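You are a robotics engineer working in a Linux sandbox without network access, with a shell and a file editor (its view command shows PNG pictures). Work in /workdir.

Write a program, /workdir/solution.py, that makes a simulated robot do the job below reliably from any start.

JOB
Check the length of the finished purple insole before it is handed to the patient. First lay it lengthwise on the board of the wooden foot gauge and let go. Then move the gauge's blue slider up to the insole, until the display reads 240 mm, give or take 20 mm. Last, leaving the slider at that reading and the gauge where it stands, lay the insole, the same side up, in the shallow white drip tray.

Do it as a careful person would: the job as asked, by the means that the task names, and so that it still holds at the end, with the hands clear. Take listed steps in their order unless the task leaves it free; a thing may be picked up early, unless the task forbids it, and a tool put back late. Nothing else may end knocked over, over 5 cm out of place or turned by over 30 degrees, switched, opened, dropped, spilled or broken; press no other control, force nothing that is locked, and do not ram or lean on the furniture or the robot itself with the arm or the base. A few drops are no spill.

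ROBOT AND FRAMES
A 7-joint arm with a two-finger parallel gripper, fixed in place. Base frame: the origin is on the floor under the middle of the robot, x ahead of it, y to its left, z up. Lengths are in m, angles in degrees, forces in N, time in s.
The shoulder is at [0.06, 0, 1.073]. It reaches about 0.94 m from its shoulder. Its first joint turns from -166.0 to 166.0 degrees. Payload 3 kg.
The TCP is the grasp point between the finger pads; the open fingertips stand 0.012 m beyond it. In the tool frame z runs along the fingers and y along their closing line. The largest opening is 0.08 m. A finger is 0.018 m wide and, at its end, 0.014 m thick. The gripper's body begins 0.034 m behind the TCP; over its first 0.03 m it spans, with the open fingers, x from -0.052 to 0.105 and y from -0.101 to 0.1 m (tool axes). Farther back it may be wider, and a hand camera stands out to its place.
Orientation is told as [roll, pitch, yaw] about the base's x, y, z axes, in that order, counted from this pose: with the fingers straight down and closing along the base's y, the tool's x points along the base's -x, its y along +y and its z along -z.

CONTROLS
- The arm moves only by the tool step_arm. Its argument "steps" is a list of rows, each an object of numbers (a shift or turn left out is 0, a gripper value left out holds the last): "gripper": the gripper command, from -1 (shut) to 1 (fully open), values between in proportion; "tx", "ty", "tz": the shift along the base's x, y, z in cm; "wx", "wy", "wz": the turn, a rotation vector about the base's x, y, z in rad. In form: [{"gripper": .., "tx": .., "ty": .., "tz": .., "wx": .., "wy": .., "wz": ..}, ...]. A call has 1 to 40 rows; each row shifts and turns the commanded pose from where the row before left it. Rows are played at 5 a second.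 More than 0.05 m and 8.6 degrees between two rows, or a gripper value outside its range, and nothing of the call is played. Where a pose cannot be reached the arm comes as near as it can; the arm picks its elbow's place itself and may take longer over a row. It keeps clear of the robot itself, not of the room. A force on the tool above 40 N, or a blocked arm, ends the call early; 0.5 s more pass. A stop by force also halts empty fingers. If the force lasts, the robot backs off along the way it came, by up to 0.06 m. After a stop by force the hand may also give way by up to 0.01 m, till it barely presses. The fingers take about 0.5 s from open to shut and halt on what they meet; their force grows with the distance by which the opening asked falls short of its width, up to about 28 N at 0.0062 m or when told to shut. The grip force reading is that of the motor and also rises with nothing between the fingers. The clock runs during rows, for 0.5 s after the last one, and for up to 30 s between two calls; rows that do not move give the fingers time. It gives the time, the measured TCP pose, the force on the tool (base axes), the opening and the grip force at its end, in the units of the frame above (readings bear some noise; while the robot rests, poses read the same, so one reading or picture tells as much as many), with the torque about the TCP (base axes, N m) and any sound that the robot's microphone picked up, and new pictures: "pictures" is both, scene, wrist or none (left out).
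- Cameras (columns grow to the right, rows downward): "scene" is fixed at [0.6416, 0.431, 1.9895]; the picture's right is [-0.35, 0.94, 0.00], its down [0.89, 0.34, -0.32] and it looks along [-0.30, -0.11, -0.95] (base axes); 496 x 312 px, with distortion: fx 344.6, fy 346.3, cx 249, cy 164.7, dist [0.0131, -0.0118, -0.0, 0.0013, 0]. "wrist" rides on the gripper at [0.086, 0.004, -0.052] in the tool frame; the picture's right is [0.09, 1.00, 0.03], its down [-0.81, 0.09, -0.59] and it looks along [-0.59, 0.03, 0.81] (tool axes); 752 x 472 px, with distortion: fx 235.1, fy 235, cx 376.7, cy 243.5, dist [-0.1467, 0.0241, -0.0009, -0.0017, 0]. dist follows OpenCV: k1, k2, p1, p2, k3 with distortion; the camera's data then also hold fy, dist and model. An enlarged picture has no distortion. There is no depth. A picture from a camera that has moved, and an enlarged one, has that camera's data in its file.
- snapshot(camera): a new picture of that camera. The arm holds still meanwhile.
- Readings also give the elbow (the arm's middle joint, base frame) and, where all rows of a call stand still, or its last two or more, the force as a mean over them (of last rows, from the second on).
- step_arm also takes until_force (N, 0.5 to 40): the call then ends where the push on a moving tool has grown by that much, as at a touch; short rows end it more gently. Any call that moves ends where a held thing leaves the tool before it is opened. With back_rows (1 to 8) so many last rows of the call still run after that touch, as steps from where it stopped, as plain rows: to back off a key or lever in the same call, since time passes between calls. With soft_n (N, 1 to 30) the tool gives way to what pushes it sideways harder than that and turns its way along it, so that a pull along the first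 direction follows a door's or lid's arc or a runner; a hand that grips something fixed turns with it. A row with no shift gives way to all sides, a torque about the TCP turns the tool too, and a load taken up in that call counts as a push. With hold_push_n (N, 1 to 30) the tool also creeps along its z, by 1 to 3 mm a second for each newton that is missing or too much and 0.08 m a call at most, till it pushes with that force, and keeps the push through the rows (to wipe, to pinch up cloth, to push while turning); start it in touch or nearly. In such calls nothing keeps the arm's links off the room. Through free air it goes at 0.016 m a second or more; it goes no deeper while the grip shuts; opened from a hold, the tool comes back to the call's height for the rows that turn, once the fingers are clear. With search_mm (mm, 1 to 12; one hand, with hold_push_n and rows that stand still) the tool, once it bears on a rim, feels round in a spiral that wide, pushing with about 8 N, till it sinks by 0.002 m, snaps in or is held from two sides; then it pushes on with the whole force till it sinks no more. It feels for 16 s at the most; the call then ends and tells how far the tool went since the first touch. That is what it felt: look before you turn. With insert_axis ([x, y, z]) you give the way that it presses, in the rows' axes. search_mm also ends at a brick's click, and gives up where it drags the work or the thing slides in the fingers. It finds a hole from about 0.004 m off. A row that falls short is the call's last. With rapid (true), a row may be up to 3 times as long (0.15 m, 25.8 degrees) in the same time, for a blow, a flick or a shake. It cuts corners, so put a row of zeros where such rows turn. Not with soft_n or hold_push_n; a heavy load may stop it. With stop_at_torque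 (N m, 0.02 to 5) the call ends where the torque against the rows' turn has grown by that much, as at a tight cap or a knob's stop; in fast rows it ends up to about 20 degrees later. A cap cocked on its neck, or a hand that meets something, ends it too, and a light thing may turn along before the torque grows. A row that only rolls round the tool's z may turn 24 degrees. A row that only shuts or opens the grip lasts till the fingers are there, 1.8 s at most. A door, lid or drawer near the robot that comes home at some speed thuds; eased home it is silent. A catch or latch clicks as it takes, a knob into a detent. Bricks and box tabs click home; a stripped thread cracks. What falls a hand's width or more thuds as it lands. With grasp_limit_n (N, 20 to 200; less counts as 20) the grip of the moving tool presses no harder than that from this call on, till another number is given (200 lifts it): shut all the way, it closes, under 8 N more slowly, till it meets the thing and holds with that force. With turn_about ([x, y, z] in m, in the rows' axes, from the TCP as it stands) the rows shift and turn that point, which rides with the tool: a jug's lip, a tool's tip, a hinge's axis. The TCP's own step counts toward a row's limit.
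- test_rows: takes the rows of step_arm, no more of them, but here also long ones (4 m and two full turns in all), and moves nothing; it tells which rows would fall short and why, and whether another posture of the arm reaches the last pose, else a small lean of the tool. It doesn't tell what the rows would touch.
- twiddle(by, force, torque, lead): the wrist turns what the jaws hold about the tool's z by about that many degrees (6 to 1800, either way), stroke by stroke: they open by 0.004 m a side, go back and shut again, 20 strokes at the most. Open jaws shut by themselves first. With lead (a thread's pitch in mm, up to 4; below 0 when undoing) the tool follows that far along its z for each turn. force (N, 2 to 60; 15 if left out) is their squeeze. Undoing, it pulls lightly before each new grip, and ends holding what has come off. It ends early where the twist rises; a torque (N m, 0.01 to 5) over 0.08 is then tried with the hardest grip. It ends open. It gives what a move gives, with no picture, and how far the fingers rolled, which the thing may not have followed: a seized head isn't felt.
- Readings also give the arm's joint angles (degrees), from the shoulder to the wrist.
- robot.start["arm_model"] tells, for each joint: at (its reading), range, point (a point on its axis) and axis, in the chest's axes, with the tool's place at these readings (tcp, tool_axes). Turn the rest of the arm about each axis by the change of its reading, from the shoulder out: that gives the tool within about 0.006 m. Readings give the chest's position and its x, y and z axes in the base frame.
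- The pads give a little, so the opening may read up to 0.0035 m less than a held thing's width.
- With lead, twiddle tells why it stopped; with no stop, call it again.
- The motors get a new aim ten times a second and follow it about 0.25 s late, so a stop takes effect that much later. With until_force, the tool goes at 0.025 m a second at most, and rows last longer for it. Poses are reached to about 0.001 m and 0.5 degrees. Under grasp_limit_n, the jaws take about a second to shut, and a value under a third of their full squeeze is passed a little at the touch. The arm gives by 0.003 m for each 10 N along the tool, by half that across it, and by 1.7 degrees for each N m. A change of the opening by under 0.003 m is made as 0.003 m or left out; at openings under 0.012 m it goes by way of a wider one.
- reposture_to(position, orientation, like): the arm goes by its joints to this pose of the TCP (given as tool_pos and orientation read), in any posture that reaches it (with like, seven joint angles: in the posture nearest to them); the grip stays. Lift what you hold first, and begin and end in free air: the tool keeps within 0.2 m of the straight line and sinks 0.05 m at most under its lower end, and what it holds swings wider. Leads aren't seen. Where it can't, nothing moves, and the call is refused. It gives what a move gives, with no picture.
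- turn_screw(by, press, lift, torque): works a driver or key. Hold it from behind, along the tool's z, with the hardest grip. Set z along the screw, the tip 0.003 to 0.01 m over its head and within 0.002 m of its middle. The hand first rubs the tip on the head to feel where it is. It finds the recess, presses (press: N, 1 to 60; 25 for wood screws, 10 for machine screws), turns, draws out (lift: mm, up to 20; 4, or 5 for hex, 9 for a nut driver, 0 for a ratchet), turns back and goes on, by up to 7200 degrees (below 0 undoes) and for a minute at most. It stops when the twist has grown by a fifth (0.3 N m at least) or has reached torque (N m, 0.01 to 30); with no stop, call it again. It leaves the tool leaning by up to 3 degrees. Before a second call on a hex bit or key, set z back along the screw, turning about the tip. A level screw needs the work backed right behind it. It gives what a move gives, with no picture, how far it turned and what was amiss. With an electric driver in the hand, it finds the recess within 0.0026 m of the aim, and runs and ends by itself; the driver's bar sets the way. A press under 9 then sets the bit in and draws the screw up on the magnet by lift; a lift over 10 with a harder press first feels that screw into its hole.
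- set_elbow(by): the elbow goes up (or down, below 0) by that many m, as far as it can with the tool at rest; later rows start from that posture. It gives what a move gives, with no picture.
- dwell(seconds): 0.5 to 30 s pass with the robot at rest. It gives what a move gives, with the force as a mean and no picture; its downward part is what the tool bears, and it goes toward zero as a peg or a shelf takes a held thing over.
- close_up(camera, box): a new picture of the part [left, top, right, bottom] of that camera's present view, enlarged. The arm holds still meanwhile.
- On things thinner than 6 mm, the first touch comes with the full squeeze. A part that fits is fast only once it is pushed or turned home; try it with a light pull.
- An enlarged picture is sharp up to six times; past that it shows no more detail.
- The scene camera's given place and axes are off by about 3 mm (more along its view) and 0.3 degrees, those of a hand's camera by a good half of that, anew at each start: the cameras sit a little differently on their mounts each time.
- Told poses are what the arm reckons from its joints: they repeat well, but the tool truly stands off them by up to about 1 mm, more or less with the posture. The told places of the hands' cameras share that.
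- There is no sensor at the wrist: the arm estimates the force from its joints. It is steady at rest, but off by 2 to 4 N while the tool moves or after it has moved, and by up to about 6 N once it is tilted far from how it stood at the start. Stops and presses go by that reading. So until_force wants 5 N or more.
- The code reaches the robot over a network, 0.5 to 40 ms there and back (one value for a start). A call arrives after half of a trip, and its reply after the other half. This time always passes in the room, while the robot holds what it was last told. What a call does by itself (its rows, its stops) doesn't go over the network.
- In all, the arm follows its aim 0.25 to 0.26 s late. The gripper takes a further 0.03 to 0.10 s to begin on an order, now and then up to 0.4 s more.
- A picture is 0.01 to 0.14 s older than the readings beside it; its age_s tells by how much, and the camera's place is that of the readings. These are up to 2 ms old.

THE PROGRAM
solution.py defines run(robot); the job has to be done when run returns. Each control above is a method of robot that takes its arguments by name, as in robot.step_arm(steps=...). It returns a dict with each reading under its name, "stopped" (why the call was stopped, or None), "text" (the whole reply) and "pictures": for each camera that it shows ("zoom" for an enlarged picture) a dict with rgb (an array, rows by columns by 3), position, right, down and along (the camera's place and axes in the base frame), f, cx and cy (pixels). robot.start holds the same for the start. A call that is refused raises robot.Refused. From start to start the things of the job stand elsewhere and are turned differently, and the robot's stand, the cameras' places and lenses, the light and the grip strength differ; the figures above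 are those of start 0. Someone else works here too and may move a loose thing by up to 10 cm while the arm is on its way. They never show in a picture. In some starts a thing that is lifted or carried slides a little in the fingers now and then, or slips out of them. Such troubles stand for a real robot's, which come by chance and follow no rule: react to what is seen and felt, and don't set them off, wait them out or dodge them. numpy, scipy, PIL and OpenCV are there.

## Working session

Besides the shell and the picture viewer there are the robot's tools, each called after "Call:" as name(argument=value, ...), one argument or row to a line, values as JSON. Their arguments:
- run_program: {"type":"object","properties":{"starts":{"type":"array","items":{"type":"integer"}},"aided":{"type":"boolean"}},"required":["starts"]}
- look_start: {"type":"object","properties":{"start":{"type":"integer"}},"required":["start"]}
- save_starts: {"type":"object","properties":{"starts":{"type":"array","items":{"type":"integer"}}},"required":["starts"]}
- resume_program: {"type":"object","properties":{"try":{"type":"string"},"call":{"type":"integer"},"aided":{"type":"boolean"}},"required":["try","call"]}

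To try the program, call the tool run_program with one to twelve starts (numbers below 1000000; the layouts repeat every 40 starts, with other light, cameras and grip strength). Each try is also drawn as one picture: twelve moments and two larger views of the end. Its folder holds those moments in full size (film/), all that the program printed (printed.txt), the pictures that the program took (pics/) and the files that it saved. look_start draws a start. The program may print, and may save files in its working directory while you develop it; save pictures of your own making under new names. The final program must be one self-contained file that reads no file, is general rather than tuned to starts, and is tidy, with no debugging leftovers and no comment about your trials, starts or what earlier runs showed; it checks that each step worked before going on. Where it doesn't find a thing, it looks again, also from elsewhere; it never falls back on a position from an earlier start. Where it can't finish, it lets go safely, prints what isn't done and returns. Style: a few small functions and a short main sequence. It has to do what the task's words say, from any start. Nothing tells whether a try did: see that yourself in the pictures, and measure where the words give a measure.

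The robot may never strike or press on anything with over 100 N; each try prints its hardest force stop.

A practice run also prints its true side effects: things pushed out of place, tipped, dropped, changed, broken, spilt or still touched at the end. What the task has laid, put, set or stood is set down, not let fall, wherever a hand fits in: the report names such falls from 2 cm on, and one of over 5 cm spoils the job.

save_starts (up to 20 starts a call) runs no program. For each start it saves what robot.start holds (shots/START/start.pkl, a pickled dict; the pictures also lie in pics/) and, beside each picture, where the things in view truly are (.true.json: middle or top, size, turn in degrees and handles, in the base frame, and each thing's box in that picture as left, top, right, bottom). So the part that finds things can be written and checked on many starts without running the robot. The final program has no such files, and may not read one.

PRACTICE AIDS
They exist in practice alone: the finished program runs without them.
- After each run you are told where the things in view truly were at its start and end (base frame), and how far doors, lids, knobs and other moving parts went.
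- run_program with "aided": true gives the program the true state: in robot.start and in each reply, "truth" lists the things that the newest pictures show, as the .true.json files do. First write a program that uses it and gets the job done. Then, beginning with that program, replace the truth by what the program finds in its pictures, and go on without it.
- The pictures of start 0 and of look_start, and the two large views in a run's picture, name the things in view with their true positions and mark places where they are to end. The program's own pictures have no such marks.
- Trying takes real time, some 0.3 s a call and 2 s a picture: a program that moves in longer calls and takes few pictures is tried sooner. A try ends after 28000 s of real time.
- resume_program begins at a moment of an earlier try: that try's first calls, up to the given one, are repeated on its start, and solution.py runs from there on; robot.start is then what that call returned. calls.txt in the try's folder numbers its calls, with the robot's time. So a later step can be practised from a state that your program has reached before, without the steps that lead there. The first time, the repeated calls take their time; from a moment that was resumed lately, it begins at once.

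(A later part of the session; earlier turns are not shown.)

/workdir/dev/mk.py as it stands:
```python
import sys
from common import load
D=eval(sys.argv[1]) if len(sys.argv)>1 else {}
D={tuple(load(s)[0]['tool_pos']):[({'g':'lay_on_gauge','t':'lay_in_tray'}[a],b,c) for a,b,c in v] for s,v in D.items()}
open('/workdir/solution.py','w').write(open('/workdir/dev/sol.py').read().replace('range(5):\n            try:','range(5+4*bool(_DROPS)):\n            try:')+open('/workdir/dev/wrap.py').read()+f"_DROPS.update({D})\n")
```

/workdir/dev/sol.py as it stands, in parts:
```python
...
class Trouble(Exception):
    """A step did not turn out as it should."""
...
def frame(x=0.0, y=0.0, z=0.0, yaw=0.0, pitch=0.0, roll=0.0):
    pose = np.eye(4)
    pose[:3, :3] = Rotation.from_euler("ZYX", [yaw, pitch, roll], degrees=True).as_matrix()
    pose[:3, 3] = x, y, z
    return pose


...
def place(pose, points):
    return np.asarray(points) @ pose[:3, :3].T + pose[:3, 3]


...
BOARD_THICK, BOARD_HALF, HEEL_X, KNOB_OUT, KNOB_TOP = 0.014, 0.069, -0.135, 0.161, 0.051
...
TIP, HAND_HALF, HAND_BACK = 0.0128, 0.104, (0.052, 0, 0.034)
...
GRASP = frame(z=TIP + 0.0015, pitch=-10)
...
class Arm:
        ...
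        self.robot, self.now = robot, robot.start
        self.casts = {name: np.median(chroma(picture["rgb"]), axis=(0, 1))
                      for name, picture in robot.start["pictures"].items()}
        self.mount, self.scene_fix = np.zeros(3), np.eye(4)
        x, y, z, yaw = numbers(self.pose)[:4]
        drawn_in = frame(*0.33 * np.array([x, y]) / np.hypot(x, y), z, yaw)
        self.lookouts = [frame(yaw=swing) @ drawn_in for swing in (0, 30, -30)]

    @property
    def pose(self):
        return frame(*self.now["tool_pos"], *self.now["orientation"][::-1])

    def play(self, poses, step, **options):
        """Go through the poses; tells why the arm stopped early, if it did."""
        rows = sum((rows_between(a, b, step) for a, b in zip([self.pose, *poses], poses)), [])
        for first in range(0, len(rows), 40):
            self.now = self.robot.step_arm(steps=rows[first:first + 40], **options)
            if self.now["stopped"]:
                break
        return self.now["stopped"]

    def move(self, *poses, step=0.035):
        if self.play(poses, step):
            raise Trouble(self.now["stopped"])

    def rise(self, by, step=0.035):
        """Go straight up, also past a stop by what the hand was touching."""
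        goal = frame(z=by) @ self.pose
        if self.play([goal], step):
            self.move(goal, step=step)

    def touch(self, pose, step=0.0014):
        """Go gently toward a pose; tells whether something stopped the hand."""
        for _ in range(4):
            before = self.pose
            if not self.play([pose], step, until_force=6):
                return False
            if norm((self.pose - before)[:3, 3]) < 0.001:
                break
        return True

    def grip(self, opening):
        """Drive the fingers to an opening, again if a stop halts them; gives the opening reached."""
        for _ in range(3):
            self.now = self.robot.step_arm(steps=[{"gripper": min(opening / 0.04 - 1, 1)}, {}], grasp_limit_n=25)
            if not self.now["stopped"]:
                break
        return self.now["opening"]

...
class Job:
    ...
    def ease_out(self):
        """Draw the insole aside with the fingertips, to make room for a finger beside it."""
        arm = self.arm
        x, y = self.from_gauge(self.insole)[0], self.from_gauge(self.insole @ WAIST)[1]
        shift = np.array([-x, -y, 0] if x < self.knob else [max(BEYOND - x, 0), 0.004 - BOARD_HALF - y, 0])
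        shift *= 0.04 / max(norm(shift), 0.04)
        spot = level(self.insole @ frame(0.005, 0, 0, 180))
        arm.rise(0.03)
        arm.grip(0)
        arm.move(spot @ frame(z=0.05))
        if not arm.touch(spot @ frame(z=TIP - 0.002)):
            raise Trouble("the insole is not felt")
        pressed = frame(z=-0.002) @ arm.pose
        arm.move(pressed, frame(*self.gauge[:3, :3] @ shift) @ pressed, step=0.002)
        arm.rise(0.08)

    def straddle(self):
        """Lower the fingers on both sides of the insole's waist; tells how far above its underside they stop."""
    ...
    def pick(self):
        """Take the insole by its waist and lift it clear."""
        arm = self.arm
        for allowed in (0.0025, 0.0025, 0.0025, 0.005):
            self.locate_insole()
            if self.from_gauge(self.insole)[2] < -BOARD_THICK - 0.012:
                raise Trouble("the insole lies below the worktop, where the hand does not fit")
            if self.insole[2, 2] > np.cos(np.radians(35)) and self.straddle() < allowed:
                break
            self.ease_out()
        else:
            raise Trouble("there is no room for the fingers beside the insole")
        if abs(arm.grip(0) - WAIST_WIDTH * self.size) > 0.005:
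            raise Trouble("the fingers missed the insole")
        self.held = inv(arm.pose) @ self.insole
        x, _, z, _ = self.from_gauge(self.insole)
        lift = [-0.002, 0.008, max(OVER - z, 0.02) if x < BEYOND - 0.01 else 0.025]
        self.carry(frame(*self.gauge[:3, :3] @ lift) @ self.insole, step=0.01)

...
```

View /workdir/runs/018_start37/film.png

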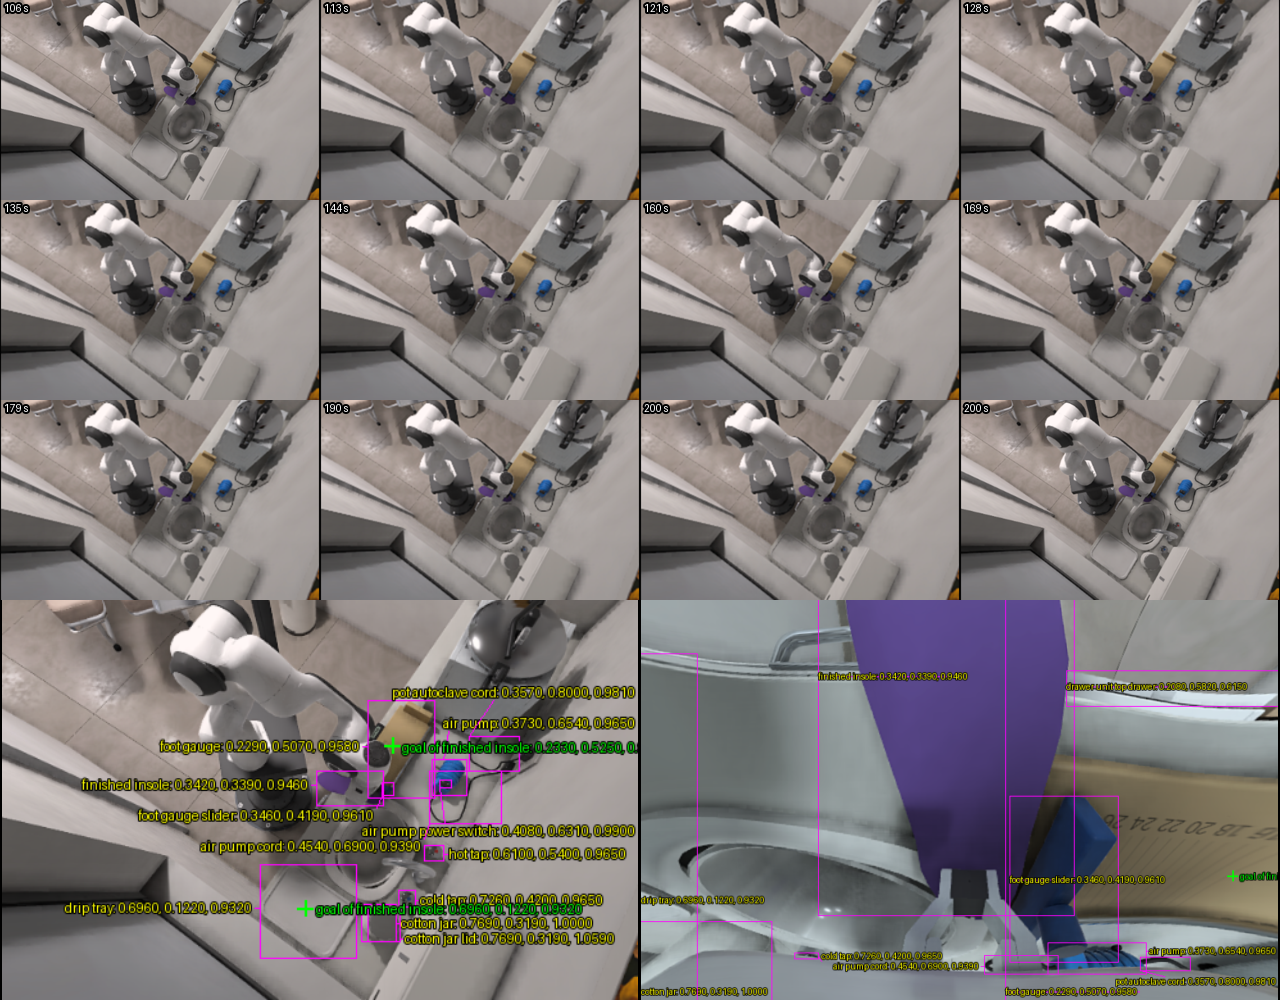

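```bash
cd /workdir && for f in runs/*/log.txt; do awk -v F=$(basename $(dirname $f)) '/^>> /{fn=$2} /TRUE ins/{t=$0; sub(/ tray.*/,"",t); sub(/ gauge.*/,"",t); gsub(/  +/," ",t)} /passed its limit/ && /#/{s=$0; match(s,/limit at [0-9]+ N/); l=substr(s,RSTART,RLENGTH); sub(/ F \[.*/,"",s); gsub(/  +/," ",s); print F, fn, l, s, "|", t}' $f; done; echo; echo "ease_out uses by insole state:"; for f in runs/*/log.txt; do awk -v F=$(basename $(dirname $f)) '/TRUE ins/{t=$0; sub(/ tray.*/,"",t); sub(/ gauge.*/,"",t); gsub(/  +/," ",t)} /fit_insole/{u=$0; gsub(/  +/," ",u)} /^>> ease_out/{print F, t, "|", u}' $f; done > /tmp/eo.txt; wc -l /tmp/eo.txt; grep -v "tilt 0 " /tmp/eo.txt | grep TRUE | cut -c1-170; grep -c "tilt 0 " /tmp/eo.txt; grep -vc TRUE /tmp/eo.txt
```

```text
008_start1 survey limit at 40 N  #8 t=14.5 [19.6 -0.3 13.3 89.6 0.1 0. ] op 0.0799 |  TRUE ins [339.4 -57.3 -13.7 0.1] tilt 0
008_start12 straddle limit at 40 N  #128 t=205.5 [-63.5 6.4 14.7 176.4 -10.1 -0.1] op 0.0686 |  TRUE ins [-15. 7.1 0.3 0.7] tilt 0
009_start0 set_down limit at 40 N  #47 t=82.9 [-62.3 3.2 13.9 175.1 -9.6 0. ] op 0.0618 |  TRUE ins [ 2.1 3.6 15.3 -0.2] tilt 0
009_start23 straddle limit at 40 N  #79 t=139.0 [-66.3 0.5 13.5 174.6 -9.9 0. ] op 0.0695 |  TRUE ins [-16.5 2.1 0.3 0.1] tilt 0
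009_start6 set_down limit at 40 N  #47 t=81.7 [-62.2 2.3 13.5 174.6 -9.6 0.2] op 0.0615 |  TRUE ins [ 0.5 2.2 14.3 0.1] tilt 0
009_start6 straddle limit at 40 N  #79 t=135.3 [-68.3 1.7 13.6 174.7 -10. -0.1] op 0.0695 |  TRUE ins [-17.2 1. -0.7 -0.9] tilt 0
009_start7 set_down limit at 40 N  #47 t=80.7 [-62.4 2.8 14. 175.3 -9.8 0.2] op 0.0616 |  TRUE ins [ 1.1 3. 14.3 0.5] tilt 1
011_start11 straddle limit at 54 N  #64 t=113.0 [273.3 97. 104.1 155.2 -23.1 7.9] op 0.0691 |  TRUE ins [306.1 97.9 -51.7 31. ] tilt 32
011_start11 straddle limit at 42 N  #70 t=122.9 [274.3 98.5 107.9 151.8 -21.8 7.7] op 0.0694 |  TRUE ins [306.1 97.9 -51.7 31. ] tilt 32
011_start11 straddle limit at 40 N  #76 t=131.9 [275.1 98.2 107.6 150.5 -21.1 7.4] op 0.0716 |  TRUE ins [306.1 97.9 -51.7 31. ] tilt 32
011_start11 straddle limit at 48 N  #82 t=141.1 [274.7 98.2 107.3 151.2 -21.5 7.6] op 0.0701 |  TRUE ins [306.1 97.9 -51.7 31. ] tilt 32
011_start11 straddle limit at 40 N  #88 t=151.1 [274.9 98. 107.4 150.4 -21.3 7.8] op 0.0691 |  TRUE ins [306.1 97.9 -51.7 31. ] tilt 32
011_start11 straddle limit at 49 N  #94 t=160.3 [274.7 98. 108.1 153.9 -22.6 7.3] op 0.0694 |  TRUE ins [306.1 97.9 -51.7 31. ] tilt 32
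011_start13 set_down limit at 40 N  #80 t=138.6 [-62.3 2.1 12.5 176.7 -8.8 0.1] op 0.0618 |  TRUE ins [-0.8 2.1 15.3 -1. ] tilt 1
011_start15 straddle limit at 80 N  #85 t=142.4 [256. 60.6 98.8 123. -4.9 41.3] op 0.07 |  TRUE ins [310.1 89.3 -55.7 18.3] tilt 35
011_start15 straddle limit at 50 N  #91 t=155.1 [293.5 89.1 76.6 -86.5 -28.7 -10.3] op 0.07 |  TRUE ins [310.1 89.3 -55.7 18.3] tilt 35
011_start15 straddle limit at 63 N  #97 t=168.2 [269.9 99.9 103.5 148.9 -23.4 8.1] op 0.07 |  TRUE ins [310.1 89.3 -55.7 18.3] tilt 35
011_start15 straddle limit at 70 N  #103 t=177.3 [280.7 89.5 105.4 141.9 -21.8 7.8] op 0.07 |  TRUE ins [310.1 89.3 -55.7 18.3] tilt 35
011_start15 let_go limit at 78 N  #104 t=177.9 [282. 90.3 108.2 141.8 -21.7 8.2] op 0.0799 |  TRUE ins [310.1 89.3 -55.7 18.3] tilt 35
011_start15 straddle limit at 61 N  #109 t=185.6 [278.1 92.7 108.6 139.5 -20.2 10.5] op 0.07 |  TRUE ins [310.1 89.3 -55.7 18.3] tilt 35
011_start15 straddle limit at 59 N  #115 t=194.1 [278.4 92.6 108.1 139.6 -20.1 10.3] op 0.07 |  TRUE ins [310.1 89.3 -55.7 18.3] tilt 35
011_start15 straddle limit at 70 N  #121 t=202.8 [281.9 89.5 107.9 142.5 -21.8 8. ] op 0.07 |  TRUE ins [310.1 89.3 -55.7 18.3] tilt 35
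011_start8 straddle limit at 40 N  #172 t=322.5 [-62.3 3. 13.2 174.7 -10.5 0.1] op 0.0616 |  TRUE ins [-11.9 1.8 -0.7 -0.1] tilt 0
012_start22 set_down limit at 40 N  #52 t=84.1 [-65. 2. 14.1 176.3 -8.1 0. ] op 0.0615 |  TRUE ins [-1.5 4.2 16.3 -1. ] tilt 1
012_start22 set_down limit at 40 N  #53 t=85.2 [-65.1 1.8 14.4 176.4 -8.1 0. ] op 0.0615 |  TRUE ins [-1.5 4.2 16.3 -1. ] tilt 1
012_start28 survey limit at 40 N  #9 t=16.7 [20. 0. 11.9 90.1 0. 0. ] op 0.0799 |  TRUE ins [ 310.1 -59.2 -14.7 -175. ] tilt 0
012_start29 straddle limit at 40 N  #104 t=168.2 [-63.6 3.5 14. 174.4 -10.4 0. ] op 0.069 |  TRUE ins [-14.9 1.9 -0.7 -0.2] tilt 0
013_start36 survey limit at 40 N  #9 t=16.8 [19.3 0.6 12.5 89.6 0. 0. ] op 0.08 |  TRUE ins [339.7 -57.2 -13.7 -0.2] tilt 0
014_start11 fish_out limit at 44 N  #80 t=147.9 [262.1 105.1 -17.6 172.9 0.2 12.1] op 0.0217 |  TRUE ins [323.3 114.7 -65.7 -2. ] tilt 34
014_start11 fish_out limit at 40 N  #82 t=154.5 [263.9 105.4 -11.5 172.8 0.2 11.3] op 0.0084 |  TRUE ins [323.3 114.7 -65.7 -2. ] tilt 34
014_start39 straddle limit at 40 N  #191 t=348.5 [-62.8 -0.1 12.8 175.7 -10.3 0. ] op 0.0695 |  TRUE ins [-14.1 0.6 -0.7 0.5] tilt 0
016_start36 ease_out limit at 76 N  #149 t=276.2 [214.1 -49.4 16.2 98.4 -0.1 -0.3] op 0.0 |  TRUE ins [200.6 -33.5 -1.7 -81.2] tilt 11
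016_start36 let_go limit at 96 N  #150 t=277.0 [214. -49.3 17.6 98.3 -0.2 -0.1] op 0.033 |  TRUE ins [200.6 -33.5 -1.7 -81.2] tilt 11
016_start36 ease_out limit at 102 N  #226 t=406.4 [193.7 -0.8 23.7 92.2 0.1 -0.3] op 0.0 |  TRUE ins [195.7 7.4 3.3 -88.2] tilt 14
016_start36 ease_out limit at 103 N  #227 t=407.0 [193.7 -0.8 23.4 92.3 0. -0.4] op 0.0 |  TRUE ins [195.7 7.4 3.3 -88.2] tilt 14
016_start36 ease_out limit at 72 N  #228 t=407.7 [193.7 -0.7 23.4 92.3 -0.1 -0.3] op 0.0 |  TRUE ins [195.7 7.4 3.3 -88.2] tilt 14
016_start36 let_go limit at 85 N  #229 t=409.2 [193.9 -1.1 24.5 92.3 0. -0.2] op 0.04 |  TRUE ins [195.7 7.4 3.3 -88.2] tilt 14
016_start37 ease_out limit at 88 N  #66 t=112.4 [202.3 -27.2 20.3 93.4 0.1 -0.1] op 0.0 |  TRUE ins [203.2 -19.2 0.3 -87.2] tilt 1
016_start37 ease_out limit at 74 N  #67 t=113.3 [202.1 -27.4 22. 93.4 -0.1 -0.2] op 0.0 |  TRUE ins [203.2 -19.2 0.3 -87.2] tilt 1
016_start37 ease_out limit at 108 N  #68 t=114.1 [202.4 -29.1 33.2 93.1 -1. -0.4] op 0.0 |  TRUE ins [203.2 -19.2 0.3 -87.2] tilt 1
016_start37 ease_out limit at 107 N  #69 t=114.7 [202.8 -27.7 21.8 93.3 -0.1 -0.4] op 0.0 |  TRUE ins [203.2 -19.2 0.3 -87.2] tilt 1
016_start37 ease_out limit at 130 N  #70 t=115.2 [202.7 -27. 22.1 93.3 -0.2 -0.3] op 0.0 |  TRUE ins [203.2 -19.2 0.3 -87.2] tilt 1
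016_start38 ease_out limit at 116 N  #152 t=259.4 [195.7 -6. 22.2 96.4 -0.2 0. ] op 0.0 |  TRUE ins [191.7 1.6 1.3 -84. ] tilt 12
016_start39 straddle limit at 50 N  #161 t=257.0 [-60.2 0.7 12.6 175.2 -10.1 0.1] op 0.0692 |  TRUE ins [-12. -0.2 -0.7 -0.5] tilt 0
016_start39 straddle limit at 41 N  #162 t=257.7 [-59.8 1.3 12.5 175.4 -10.1 0. ] op 0.0695 |  TRUE ins [-12. -0.2 -0.7 -0.5] tilt 0
024_start65 set_down limit at 40 N  #55 t=90.2 [-63.1 4.4 14.4 175.2 -9.7 0.2] op 0.0614 |  TRUE ins [ 0.5 3.6 15.3 -0.2] tilt 1

ease_out uses by insole state:
117 /tmp/eo.txt
010_start10  TRUE ins [99.6 49.3 18.3 42. ] tilt 14 |  == fit_insole 0.95 [102.4 48.7 19. 42.3 -8.4 -10.5] 1.0 0.0s
011_start10  TRUE ins [62. 47.7 20.3 35. ] tilt 16 |  == fit_insole 0.94 [ 64.9 47.1 21.1 35. -9.2 -13. ] 1.0 0.0s
011_start10  TRUE ins [54. 44.6 19.3 35. ] tilt 15 |  == fit_insole 0.94 [ 56.6 44.6 20. 35.4 -8.6 -12.1] 1.0 0.0s
011_start14  TRUE ins [116.7 49. 20.3 34.5] tilt 17 |  == fit_insole 0.92 [118.2 48.4 21.6 34.7 -9.8 -15.4] 1.0 0.0s
011_start14  TRUE ins [108.3 47. 19.3 35.5] tilt 16 |  == fit_insole 0.92 [109.6 46.4 20.1 35.6 -9.2 -14. ] 1.0 0.1s
011_start14  TRUE ins [98.5 45. 18.3 36.5] tilt 14 |  == fit_insole 0.9 [ 99.7 44.8 18.9 36.6 -8.7 -12.1] 1.0 0.1s
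011_start8  TRUE ins [135.5 23.5 9.3 97.9] tilt 8 |  == fit_insole 0.9 [136.7 23.9 10. 98. -4.5 -7. ] 1.0 0.0s
011_start8  TRUE ins [59.2 50.8 19.3 34.9] tilt 15 |  == fit_insole 0.95 [ 61.6 49.5 19.2 34.7 -9.1 -12. ] 1.0 0.0s
011_start8  TRUE ins [49.6 46.7 18.3 34.9] tilt 14 |  == fit_insole 0.95 [ 52.8 46.4 18.4 35. -8.3 -11.2] 1.0 0.0s
011_start8  TRUE ins [497.4 -27. -7.7 5.9] tilt 3 |  == fit_insole 0.95 [498.9 -27.7 -7.8 6.2 -2.7 -0.5] 1.0 0.0s
012_start26  TRUE ins [32.7 34.2 19.3 14.2] tilt 14 |  == fit_insole 0.97 [ 35.1 33.2 19.4 14.2 -9.2 -11.5] 1.0 0.0s
012_start26  TRUE ins [15.6 25. 17.3 14.2] tilt 13 |  == fit_insole 0.96 [ 18.2 23.9 18.1 14.7 -8.6 -10.5] 1.0 0.0s
013_start32  TRUE ins [114.6 52.8 20.3 43.7] tilt 16 |  == fit_insole 0.94 [117.2 51.6 19.7 44.4 -9.1 -13.9] 1.0 0.0s
013_start32  TRUE ins [68.4 46.8 22.3 26.7] tilt 18 |  == fit_insole 0.93 [ 71.1 45.5 22.5 26.8 -10.1 -15.4] 1.0 0.1s
013_start32  TRUE ins [48.3 40.5 19.3 27.7] tilt 16 |  == fit_insole 0.94 [ 50.9 39.4 19.6 28.2 -8.5 -13.6] 1.0 0.0s
013_start33  TRUE ins [65.6 57.8 20.3 48.3] tilt 16 |  == fit_insole 0.95 [ 68.3 56.3 21.2 47.9 -9.4 -13.8] 1.0 0.0s
013_start34  TRUE ins [172.1 79.3 3.3 -33.6] tilt 21 |  == fit_insole 0.9 [172.6 75. 4.4 -33.9 -5.8 -21.6] 1.0 0.1s
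013_start34  TRUE ins [200.7 53. 6.3 -37.6] tilt 21 |  == fit_insole 0.92 [200.9 48. 7.2 -37.3 -0.2 -22.1] 1.0 0.1s
013_start35  TRUE ins [205.6 -14.7 -0.7 -86.8] tilt 1 |  == fit_insole 0.87 [203.3 -12.3 -0.3 -85.9 -0.2 -3.1] 1.0 0.1s
013_start35  TRUE ins [216.9 -17.7 -5.7 -80.8] tilt 7 |  == fit_insole 0.93 [216.3 -18.4 -5.6 -80.3 4.5 5.5] 1.0 0.0s
013_start35  TRUE ins [237.8 -37.8 -7.7 -78.8] tilt 7 |  == fit_insole 0.94 [235.8 -37.6 -7.1 -79. 6.9 0.7] 1.0 0.0s
014_start39  TRUE ins [314.6 -40. -8.7 2.5] tilt 10 |  == fit_insole 0.97 [316. -39.6 -9.1 3.2 -0.5 10.8] 1.0 0.0s
015_start37  TRUE ins [110.3 51.7 20.3 41.8] tilt 15 |  == fit_insole 0.92 [113.1 50.7 20.3 42. -9.1 -13.2] 1.0 0.0s
015_start37  TRUE ins [100.5 48.7 18.3 41.8] tilt 14 |  == fit_insole 0.94 [102.3 48. 18.7 42.5 -8.7 -11.8] 1.0 0.0s
016_start36  TRUE ins [187.1 -5.1 1.3 -86.2] tilt 18 |  == fit_insole 0.9 [184.5 -5.2 3.5 -85.8 4.1 -21. ] 1.0 0.1s
016_start36  TRUE ins [178.5 -17.5 2.3 -80.2] tilt 15 |  == fit_insole 0.85 [176.8 -14.3 3.9 -79.7 6.3 -18.2] 1.0 0.1s
016_start36  TRUE ins [188.7 -22.7 0.3 -83.2] tilt 13 |  == fit_insole 0.89 [187.4 -24.6 1.6 -82.2 6.1 -14.4] 1.0 0.1s
016_start36  TRUE ins [200.6 -33.5 -1.7 -81.2] tilt 11 |  == fit_insole 0.94 [199.1 -33.9 -1.1 -81.4 5.6 -10. ] 1.0 0.1s
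016_start36  TRUE ins [223.6 -40.8 -7.7 -73.2] tilt 7 |  == fit_insole 0.94 [224. -42.8 -6.7 -73.1 7.1 1.3] 1.0 0.0s
016_start36  TRUE ins [195.7 7.4 3.3 -88.2] tilt 14 |  == fit_insole 0.88 [193.7 4.8 4.8 -87.7 6.7 -13.1] 1.0 0.1s
016_start37  TRUE ins [203.2 -19.2 0.3 -87.2] tilt 1 |  == fit_insole 0.89 [202.1 -22.1 1. -86.3 0.9 -2. ] 1.0 0.1s
016_start37  TRUE ins [228.3 -45.1 -7.7 -73.2] tilt 7 |  == fit_insole 0.94 [227.7 -46.6 -7.1 -72.8 6.9 1.2] 1.0 0.1s
016_start38  TRUE ins [221.3 -6. -4.7 -89. ] tilt 7 |  == fit_insole 0.95 [221.8 -4.1 -4.2 -88.7 5.2 4.3] 1.0 0.0s
016_start38  TRUE ins [239.2 -28.9 -6.7 -87. ] tilt 7 |  == fit_insole 0.96 [239.6 -27.9 -6. -86.3 6.3 1.5] 1.0 0.1s
016_start38  TRUE ins [246.1 -39. -6.7 -86. ] tilt 7 |  == fit_insole 0.96 [247.1 -38. -6.7 -86.1 7.4 -0.3] 1.0 0.1s
016_start38  TRUE ins [191.8 7.2 7.3 -82. ] tilt 43 |  == fit_insole 0.33 [220.2 39.1 -88.8 -83.2 0. 0. ] 1.0 0.1s
016_start38  TRUE ins [191.7 1.6 1.3 -84. ] tilt 12 |  == fit_insole 0.89 [189.5 4.3 2.5 -83.6 5. -13.6] 1.0 0.1s
016_start38  TRUE ins [165.7 11.2 12.3 -56. ] tilt 23 |  == fit_insole 0.91 [161.5 13.5 14.1 -54.8 9.3 -24.4] 1.0 0.1s
016_start38  TRUE ins [174.8 4.7 4.3 -63. ] tilt 11 |  == fit_insole 0.93 [174.3 3.8 5. -61.9 8.8 -9.1] 1.0 0.1s
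016_start39  TRUE ins [251.2 -16.7 -4.7 -56.5] tilt 8 |  == fit_insole 0.96 [252.8 -17.8 -6.1 -55.7 5.1 5.1] 1.0 0.1s
016_start39  TRUE ins [62.6 39.7 22.3 17.5] tilt 16 |  == fit_insole 0.95 [ 65.7 37.6 21.3 18.2 -11. -12.5] 1.0 0.1s
016_start39  TRUE ins [37.4 30.2 18.3 18.5] tilt 14 |  == fit_insole 0.97 [ 41.3 29.7 18. 19.3 -9.2 -11.1] 1.0 0.0s
024_start70  TRUE ins [60.6 52.3 19.3 43. ] tilt 15 |  == fit_insole 0.94 [ 62.5 52.7 20.6 43.3 -8.9 -12.6] 1.0 0.0s
024_start70  TRUE ins [47.7 48.5 18.3 44. ] tilt 14 |  == fit_insole 0.94 [ 50.9 49.7 19.4 44. -8.3 -10.7] 1.0 0.0s
73
0
```

```bash
cd /workdir && for r in 008_start1 009_start0 009_start23 012_start22 012_start28 012_start29 013_start36 016_start39 024_start65; do echo "== $r"; grep -B2 -A2 "#.*passed its limit" runs/$r/log.txt | grep "#" | sed 's/j4.7 [-0-9.]* [-0-9.]* //; s/: the force on the tool//; s/(the readings.*//; s/  */ /g' | cut -c1-150; done; for r in 013_start34 013_start35 011_start8; do tail -1 runs/$r/solution.py | cut -c1-600; done; tail -1 runs/016_start36/solution.py
```

```text
== 008_start1
 #7 t=11.9 [18.8 -0.2 37.3 89.6 0.1 0.1] op 0.0799 F [0.6, 0.3, 0.3] 
 #8 t=14.5 [19.6 -0.3 13.3 89.6 0.1 0. ] op 0.0799 F [-0.3, 0.9, 2.7] touch stopped in row 11 passed its limit at 40 N (the 
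 #9 t=15.6 [19.6 -0.1 13.3 89.6 0.1 0. ] op 0.0799 F [-1.0, 0.0, 2.8] touch stopped in row 3 changed by as much as was aske 
 #10 t=16.9 [ 19.7 -0. 143.5 89.6 0.1 0. ] op 0.0799 F [-0.6, 0.2, -0.8] 
== 009_start0
 #46 t=80.6 [-62.2 2.8 21. 175.1 -10. -0.2] op 0.0618 F [0.0, -1.5, 1.2] 
 #47 t=82.9 [-62.3 3.2 13.9 175.1 -9.6 0. ] op 0.0618 F [0.8, 0.2, 1.2] touch stopped in row 9 passed its limit at 40 N (the 
 #48 t=84.1 [-62.7 2.8 13.7 175.1 -9.6 0. ] op 0.0618 F [1.4, 0.6, 1.2] touch stopped in row 3 changed by as much as was aske 
 #49 t=84.9 [-62.7 2.8 14.3 175.1 -9.6 0. ] op 0.0618 F [1.0, -0.2, -0.7] 
== 009_start23
 #78 t=138.1 [-66.5 0.9 13.4 174.6 -9.9 0.1] op 0.0695 F [1.3, -1.5, 0.4] touch stopped in row 18 changed by as much as was ask 
 #79 t=139.0 [-66.3 0.5 13.5 174.6 -9.9 0. ] op 0.0695 F [0.9, -1.1, 0.4] touch stopped in row 2 passed its limit at 40 N (the 
 #80 t=139.8 [-66.3 0.5 13.5 174.6 -10. -0.1] op 0.0695 F [0.8, -1.2, 0.2] 
 #81 t=140.9 [-66.8 1.2 13.8 174.6 -10. -0.1] op 0.0619 F [0.6, -1.4, 0.4] 
== 012_start22
 #51 t=82.0 [-65. 2.7 21.5 176.9 -8.3 0.3] op 0.0615 F [-0.2, -2.6, -0.7] 
 #52 t=84.1 [-65. 2. 14.1 176.3 -8.1 0. ] op 0.0615 F [-0.3, 0.4, 0.3] touch stopped in row 8 passed its limit at 40 N 
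 #53 t=85.2 [-65.1 1.8 14.4 176.4 -8.1 0. ] op 0.0615 F [0.7, 0.9, 0.1] touch stopped in row 3 passed its limit at 40 N 
 #54 t=85.9 [-65. 1.8 14.8 176.3 -8.1 0.2] op 0.0615 F [0.7, 0.8, -0.7] 
 #55 t=87.0 [-65. 1.8 14.8 176.3 -8.1 0.2] op 0.0716 F [0.7, 0.9, -0.3] 
== 012_start28
 #7 t=12.6 [19. -0.7 26.6 89.9 0. 0.2] op 0.0799 F [-0.1, -0.9, 0.4] 
 #8 t=15.5 [20.1 0.4 12.1 89.8 0. 0.1] op 0.0799 F [0.1, -1.5, 1.2] touch stopped in row 12 changed b 
 #9 t=16.7 [20. 0. 11.9 90.1 0. 0. ] op 0.0799 F [-0.7, -1.4, 1.8] touch stopped in row 4 passed its limit at 40 N 
 #10 t=18.0 [ 20.4 0.3 142.3 90.1 -0.1 -0. ] op 0.0799 F [0.5, -0.7, -0.2] 
== 012_start29
 #102 t=163.3 [-63.7 3.7 34.9 174.9 -10.7 -0.2] op 0.0696 F [-2.0, 0.3, 2.2] touch 
 #103 t=167.4 [-63.8 4. 14.1 174.4 -10.5 -0.3] op 0.0699 F [-0.9, 1.4, 7.5] touch 
 #104 t=168.2 [-63.6 3.5 14. 174.4 -10.4 0. ] op 0.069 F [-0.7, 0.7, 4.5] stopped in row 1 passed its limit at 40 N 
 #105 t=170.1 [-66.6 11.6 76.1 174.4 -10.5 0. ] op 0.069 F [-0.8, 1.7, 1.8] 
== 013_start36
 #7 t=12.6 [18.9 1.1 25.5 89.6 0. 0. ] op 0.08 F [0.7, -0.4, -0.2] 
 #8 t=15.7 [18.8 1.1 12.5 89.6 0. 0. ] op 0.08 F [-0.2, -0.9, 0.6] touch stopped in row 13 changed b 
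 #9 t=16.8 [19.3 0.6 12.5 89.6 0. 0. ] op 0.08 F [-1.2, -0.8, -0.2] touch stopped in row 3 passed its limit at 40 N 
 #10 t=18.1 [ 19.6 0.7 142.5 89.6 0. 0. ] op 0.08 F [-0.2, -1.0, 0.4] 
== 016_start39
 #159 t=251.9 [-61.8 0.5 30.8 175.3 -10.3 -0.2] op 0.0695 F [-0.7, 0.3, 0.8] touch 
 #160 t=255.9 [-61.1 0.4 12.6 175.8 -10.3 -0.1] op 0.0695 F [1.1, 0.5, 0.3] touch stopped in row 17 changed b 
 #161 t=257.0 [-60.2 0.7 12.6 175.2 -10.1 0.1] op 0.0692 F [1.5, -7.0, 11.0] touch stopped in row 3 passed its limit at 50 N 
 #162 t=257.7 [-59.8 1.3 12.5 175.4 -10.1 0. ] op 0.0695 F [0.1, -1.0, 1.7] stopped in row 1 passed its limit at 41 N 
 #163 t=258.5 [-59.9 0.2 12.7 174.9 -10. 0.1] op 0.0695 F [-0.8, -1.3, -0.5] 
 #164 t=259.6 [-59.8 0.3 12.6 174.9 -10. 0.1] op 0.0623 F [-0.7, -0.9, -0.8] 
== 024_start65
 #53 t=86.7 [-63.4 3.5 21.8 175.2 -9.7 0.4] op 0.0614 F [-0.4, 0.1, 0.4] 
 #54 t=89.2 [-63.8 4.1 14.1 175.2 -9.8 0.2] op 0.0614 F [1.3, -0.2, 0.1] touch stopped in row 10 changed b 
 #55 t=90.2 [-63.1 4.4 14.4 175.2 -9.7 0.2] op 0.0614 F [1.7, -0.6, -1.0] touch stopped in row 3 passed its limit at 40 N 
 #56 t=90.9 [-63.2 4.2 15. 175.2 -9.8 0.2] op 0.0614 F [2.0, -0.7, 0.2] 
 #57 t=92.0 [-63.2 4.2 15.1 175.2 -9.8 0.2] op 0.0714 F [2.0, -0.7, 0.5] 
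_DROPS.update({(0.202, 0.4955, 1.2524): [('lay_on_gauge', 0, 150), ('lay_in_tray', 0, 98)], (0.2117, 0.4858, 1.2174): [('lay_on_gauge', 0, 163), ('lay_in_tray', 0, 110)], (0.5177, 0.1466, 1.2406): [('lay_on_gauge', 0, 174), ('lay_in_tray', 0, 122)], (0.3994, 0.095, 1.1704): [('lay_on_gauge', 0, 184), ('lay_in_tray', 0, 134)], (0.4292, 0.1771, 1.236): [('lay_on_gauge', 0, 195), ('lay_in_tray', 0, 150)], (0.322, 0.2563, 1.2306): [('lay_on_gauge', 0, 210), ('lay_in_tray', 0, 175)]})
_DROPS.update({(0.202, 0.4955, 1.2524): [('lay_on_gauge', 0, 150), ('lay_in_tray', 0, 98)], (0.2117, 0.4858, 1.2174): [('lay_on_gauge', 0, 163), ('lay_in_tray', 0, 110)], (0.5177, 0.1466, 1.2406): [('lay_on_gauge', 0, 174), ('lay_in_tray', 0, 122)], (0.3994, 0.095, 1.1704): [('lay_on_gauge', 0, 184), ('lay_in_tray', 0, 134)], (0.4292, 0.1771, 1.236): [('lay_on_gauge', 0, 195), ('lay_in_tray', 0, 150)], (0.322, 0.2563, 1.2306): [('lay_on_gauge', 0, 210), ('lay_in_tray', 0, 175)]})
_DROPS.update({(0.5014, 0.0777, 1.1928): [('lay_on_gauge', 0, 175), ('lay_in_tray', 0, 100), ('lay_in_tray', 0, 490)], (0.4096, 0.2601, 1.2191): [('lay_on_gauge', 0, 145), ('lay_in_tray', 0, 60), ('lay_in_tray', 0, 490)], (0.1919, 0.337, 1.2717): [('lay_on_gauge', 0, 195), ('lay_in_tray', 0, 20), ('lay_in_tray', 3, -35)], (0.1923, 0.4787, 1.2685): [('lay_on_gauge', 0, 225), ('lay_in_tray', 0, 125), ('lay_in_tray', 3, -60)], (0.0371, 0.4237, 1.1722): [('lay_on_gauge', 0, 165), ('lay_on_gauge', 0, 30), ('lay_in_tray', 0, 160)], (0.4339, 0.0397, 1.2705): [('lay_on_gauge', 0, 185), ('lay_in_tray',
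_DROPS.update({(0.4292, 0.1771, 1.236): [('lay_on_gauge', 0, 195), ('lay_on_gauge', 0, 178), ('lay_in_tray', 0, 150)], (0.322, 0.2563, 1.2306): [('lay_on_gauge', 0, 210), ('lay_on_gauge', 0, 168), ('lay_in_tray', 0, 170)], (0.4624, 0.219, 1.2512): [('lay_on_gauge', 0, 226), ('lay_on_gauge', 0, 188), ('lay_in_tray', 0, 128)], (0.2142, 0.3421, 1.2191): [('lay_on_gauge', 0, 246), ('lay_on_gauge', 0, 202), ('lay_in_tray', 0, 140)]})
```

```bash
cd /workdir && ls runs/016_start37/pics | head -60 | tr '\n' ' '; dev/lg 016_start37 | grep -v "fit_\|match" | sed -n 85,112p | cut -c1-140
```

```text
000_scene.json 000_scene.png 000_wrist.json 000_wrist.png 001_scene.json 001_scene.png 002_zoom.json 002_zoom.png 005_wrist.json 005_wrist.png 007_wrist.json 007_wrist.png 015_wrist.json 015_wrist.png 016_scene.json 016_scene.png 018_wrist.json 018_wrist.png 023_wrist.json 023_wrist.png 040_wrist.json 040_wrist.png 045_wrist.json 045_wrist.png 053_wrist.json 053_wrist.png 055_scene.json 055_scene.png 057_wrist.json 057_wrist.png 065_wrist.json 065_wrist.png 067_wrist.json 067_wrist.png 073_wrist.json 073_wrist.png 092_wrist.json 092_wrist.png 094_wrist.json 094_wrist.png 101_wrist.json 101_wrist.png 116_wrist.json 116_wrist.png 120_wrist.json 120_wrist.png 129_wrist.json 129_wrist.png 130_scene.json 130_scene.png 132_wrist.json 132_wrist.png 139_wrist.json 139_wrist.png 141_wrist.json 141_wrist.png 146_wrist.json 146_wrist.png 148_wrist.json 148_wrist.png  #51 t=87.9 [ 39.2 -20.7 148.9 90. -0.2 -0.2] op 0.04 F [-1.3, 0.5, -0.9] 
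 #52 t=88.6 [ 39.5 -20.6 149.4 90.1 -0.2 -0.2] op 0.04 F [-0.4, 0.7, -0.7] 
 TRUE ins [203.2 -19.2 0.3 -87.2] tilt 1 tray [611.7 50.5 -10. 89.8] gauge [ 0. 0. 0. -0.2] read 288.9
>> pick
>> locate_insole
 #53 t=90.5 [150.8 -23.6 150. 90.6 0.2 -0.1] op 0.04 F [-0.3, 0.2, 1.1] 
 #54 t=91.2 [150.7 -23.4 150. 90.4 0. -0.1] op 0.04 F [0.1, 1.0, 1.2] 
 TRUE ins [203.2 -19.2 0.3 -87.2] tilt 1 tray [611.7 50.5 -10. 89.8] gauge [ 0. 0. 0. -0.2] read 288.9
>> straddle
 #55 t=92.5 [150.7 -23.4 150. 90.4 0. -0.1] op 0.0701 F [0.4, 0.9, 1.1] 
 #56 t=94.2 [201.5 31.6 73.1 87.7 -10.1 0. ] op 0.0701 F [0.1, -0.4, 1.6] 
 #57 t=96.6 [202.3 31. 44.9 87.7 -10. 0.1] op 0.0701 F [0.7, 0.2, 1.5] touch stopped in row 9
 #58 t=97.6 [201.9 30.9 44.8 87.8 -9.8 0.2] op 0.0701 F [0.1, 0.1, 1.7] touch stopped in row 3
 #59 t=98.4 [201.9 30.9 44.9 87.8 -9.8 0.1] op 0.0701 F [0.6, 0.6, 0.8] 
 TRUE ins [203.2 -19.2 0.3 -87.2] tilt 1 tray [611.7 50.5 -10. 89.8] gauge [ 0. 0. 0. -0.2] read 287.9
 #60 t=99.5 [201.8 30.7 44.4 88. -10.3 1. ] op 0.0701 F [-0.2, -0.4, -0.6] touch stopped in row 3
 #61 t=100.9 [201.6 30.8 44.1 88. -10.4 1.4] op 0.0701 F [-0.9, 0.1, 1.0] touch stopped in row 5
 #62 t=101.7 [201.6 30.7 44.2 88. -10.4 1.3] op 0.0701 F [-0.7, 0.2, 1.1] 
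>> ease_out
 #63 t=102.4 [201.5 30.5 74.7 88.1 -10.4 1.2] op 0.0701 F [-0.8, 1.6, 0.2] 
 #64 t=105.9 [201.6 30.6 74.6 88.1 -10.4 1.2] op 0.0 F [-0.7, 1.7, 0.3] 
 #65 t=107.0 [202.8 -27.4 50.6 94. -0.1 0. ] op 0.0 F [0.1, 0.9, 0.8] 
 #66 t=112.4 [202.3 -27.2 20.3 93.4 0.1 -0.1] op 0.0 F [-0.5, 2.0, -0.5] touch stopped in row 25
 #67 t=113.3 [202.1 -27.4 22. 93.4 -0.1 -0.2] op 0.0 F [0.8, 3.2, 0.4] touch stopped in row 3
 #68 t=114.1 [202.4 -29.1 33.2 93.1 -1. -0.4] op 0.0 F [-0.6, -1.7, 5.4] touch stopped in row 1
 #69 t=114.7 [202.8 -27.7 21.8 93.3 -0.1 -0.4] op 0.0 F [-0.7, 1.5, -0.7] touch stopped in row 1
 #70 t=115.2 [202.7 -27. 22.1 93.3 -0.2 -0.3] op 0.0 F [-0.6, 1.9, 0.9] stopped in row 1
 !! ease_out stopped in row 1
```

View /workdir/runs/016_start37/pics/067_wrist.png

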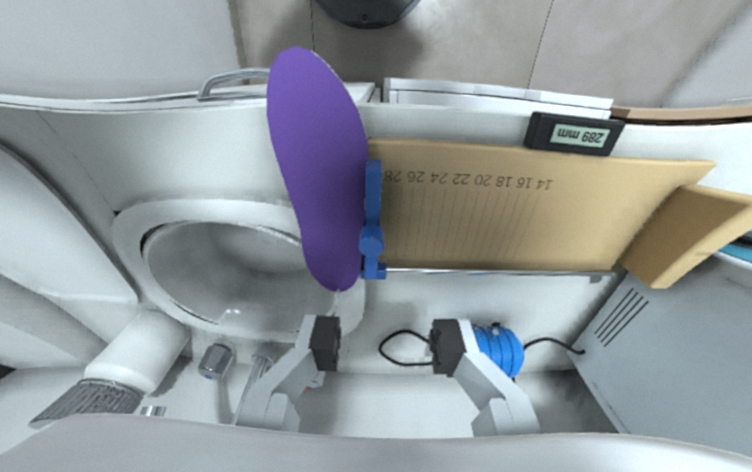

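```bash
cd /workdir/dev && cp sol.py sol_v025.py && python - <<'EOF'
s=open('sol.py').read()
def rep(a,b):
    global s
    assert s.count(a)==1,a
    s=s.replace(a,b)
rep('''    def play(self, poses, step, **options):''','''    @property
    def jolted(self):
        return "passed its limit" in (self.now["stopped"] or "")

    def play(self, poses, step, **options):''')
rep('''            if norm((self.pose - before)[:3, 3]) < 0.001:''','''            if self.jolted or norm((self.pose - before)[:3, 3]) < 0.001:''')
rep('''        if not arm.touch(spot @ frame(z=TIP - 0.002)):
            raise Trouble("the insole is not felt")
        pressed = frame(z=-0.002) @ arm.pose
        arm.move(pressed, frame(*self.gauge[:3, :3] @ shift) @ pressed, step=0.002)
        arm.rise(0.08)
''','''        if arm.touch(spot @ frame(z=TIP - 0.002)) and not arm.jolted:
            pressed = frame(z=-0.002) @ arm.pose
            arm.play([pressed, frame(*self.gauge[:3, :3] @ shift) @ pressed], 0.002)
        arm.rise(0.08)

    def lies_across_end(self):
        """Whether the insole lies across the gauge's end, where it is propped up and must not be pressed on."""
        x, y, _ = place(inv(self.gauge) @ self.insole, self.shape).T
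        return abs(x.mean() - 0.19) < 0.04 and y.min() < -BOARD_HALF - 0.012

    def swing_clear(self):
        """Push the insole away from the gauge by the edge that sticks out in front of the board."""
        arm = self.arm
        x, y, _ = place(inv(self.gauge) @ self.insole, self.shape).T
        beside = self.gauge @ frame(x[y < -BOARD_HALF].min() - 0.025, -BOARD_HALF - 0.014, 0.002 - BOARD_THICK, 90)
        arm.grip(0)
        arm.move(*(beside @ frame(z=height) @ GRASP for height in (0.1, 0.035)))
        if not arm.touch(beside @ GRASP):
            arm.touch(beside @ frame(y=-0.08) @ GRASP, step=0.003)
        arm.rise(0.1)
''')
rep('''            if self.insole[2, 2] > np.cos(np.radians(35)) and self.straddle() < allowed:
                break
            self.ease_out()
''','''            if self.lies_across_end():
                self.swing_clear()
            elif self.insole[2, 2] > np.cos(np.radians(35)) and self.straddle() < allowed:
                break
            else:
                self.ease_out()
''')
open('sol.py','w').write(s)
EOF
cat > st <<'EOF'
#!/bin/bash
# compact trace of the recovery moves of a run
for d in /workdir/runs/$1*; do echo "--$(basename $d)"; awk '/TRUE ins/{t=$0; sub(/.*TRUE ins/,"",t); r=t; sub(/.* read/,"read",r); if(r==t) r=""; sub(/ tray.*/,"",t); sub(/ gauge.*/,"",t); gsub(/  +/," ",t)} /^>> (ease_out|swing_clear|straddle)/{if(!(t ~ /tilt [01]$/ && $2=="straddle")) print $2, t, r} /#.*passed its limit/{match($0,/limit at [0-9]+ N/); print "   ***", $1, substr($0,RSTART,RLENGTH)} /^PRINT/{print substr($0,1,75)}' $d/log.txt | uniq; done
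EOF
chmod +x st; python mk.py "{36:[('g',0,195)],37:[('g',0,210)],38:[('g',0,188)],35:[('g',0,184)],39:[('g',0,226)],8:[('g',0,178)]}"; tail -1 ../solution.py | cut -c1-200
```

```text
_DROPS.update({(0.4292, 0.1771, 1.236): [('lay_on_gauge', 0, 195)], (0.322, 0.2563, 1.2306): [('lay_on_gauge', 0, 210)], (0.4624, 0.219, 1.2512): [('lay_on_gauge', 0, 188)], (0.3994, 0.095, 1.1704): [
```

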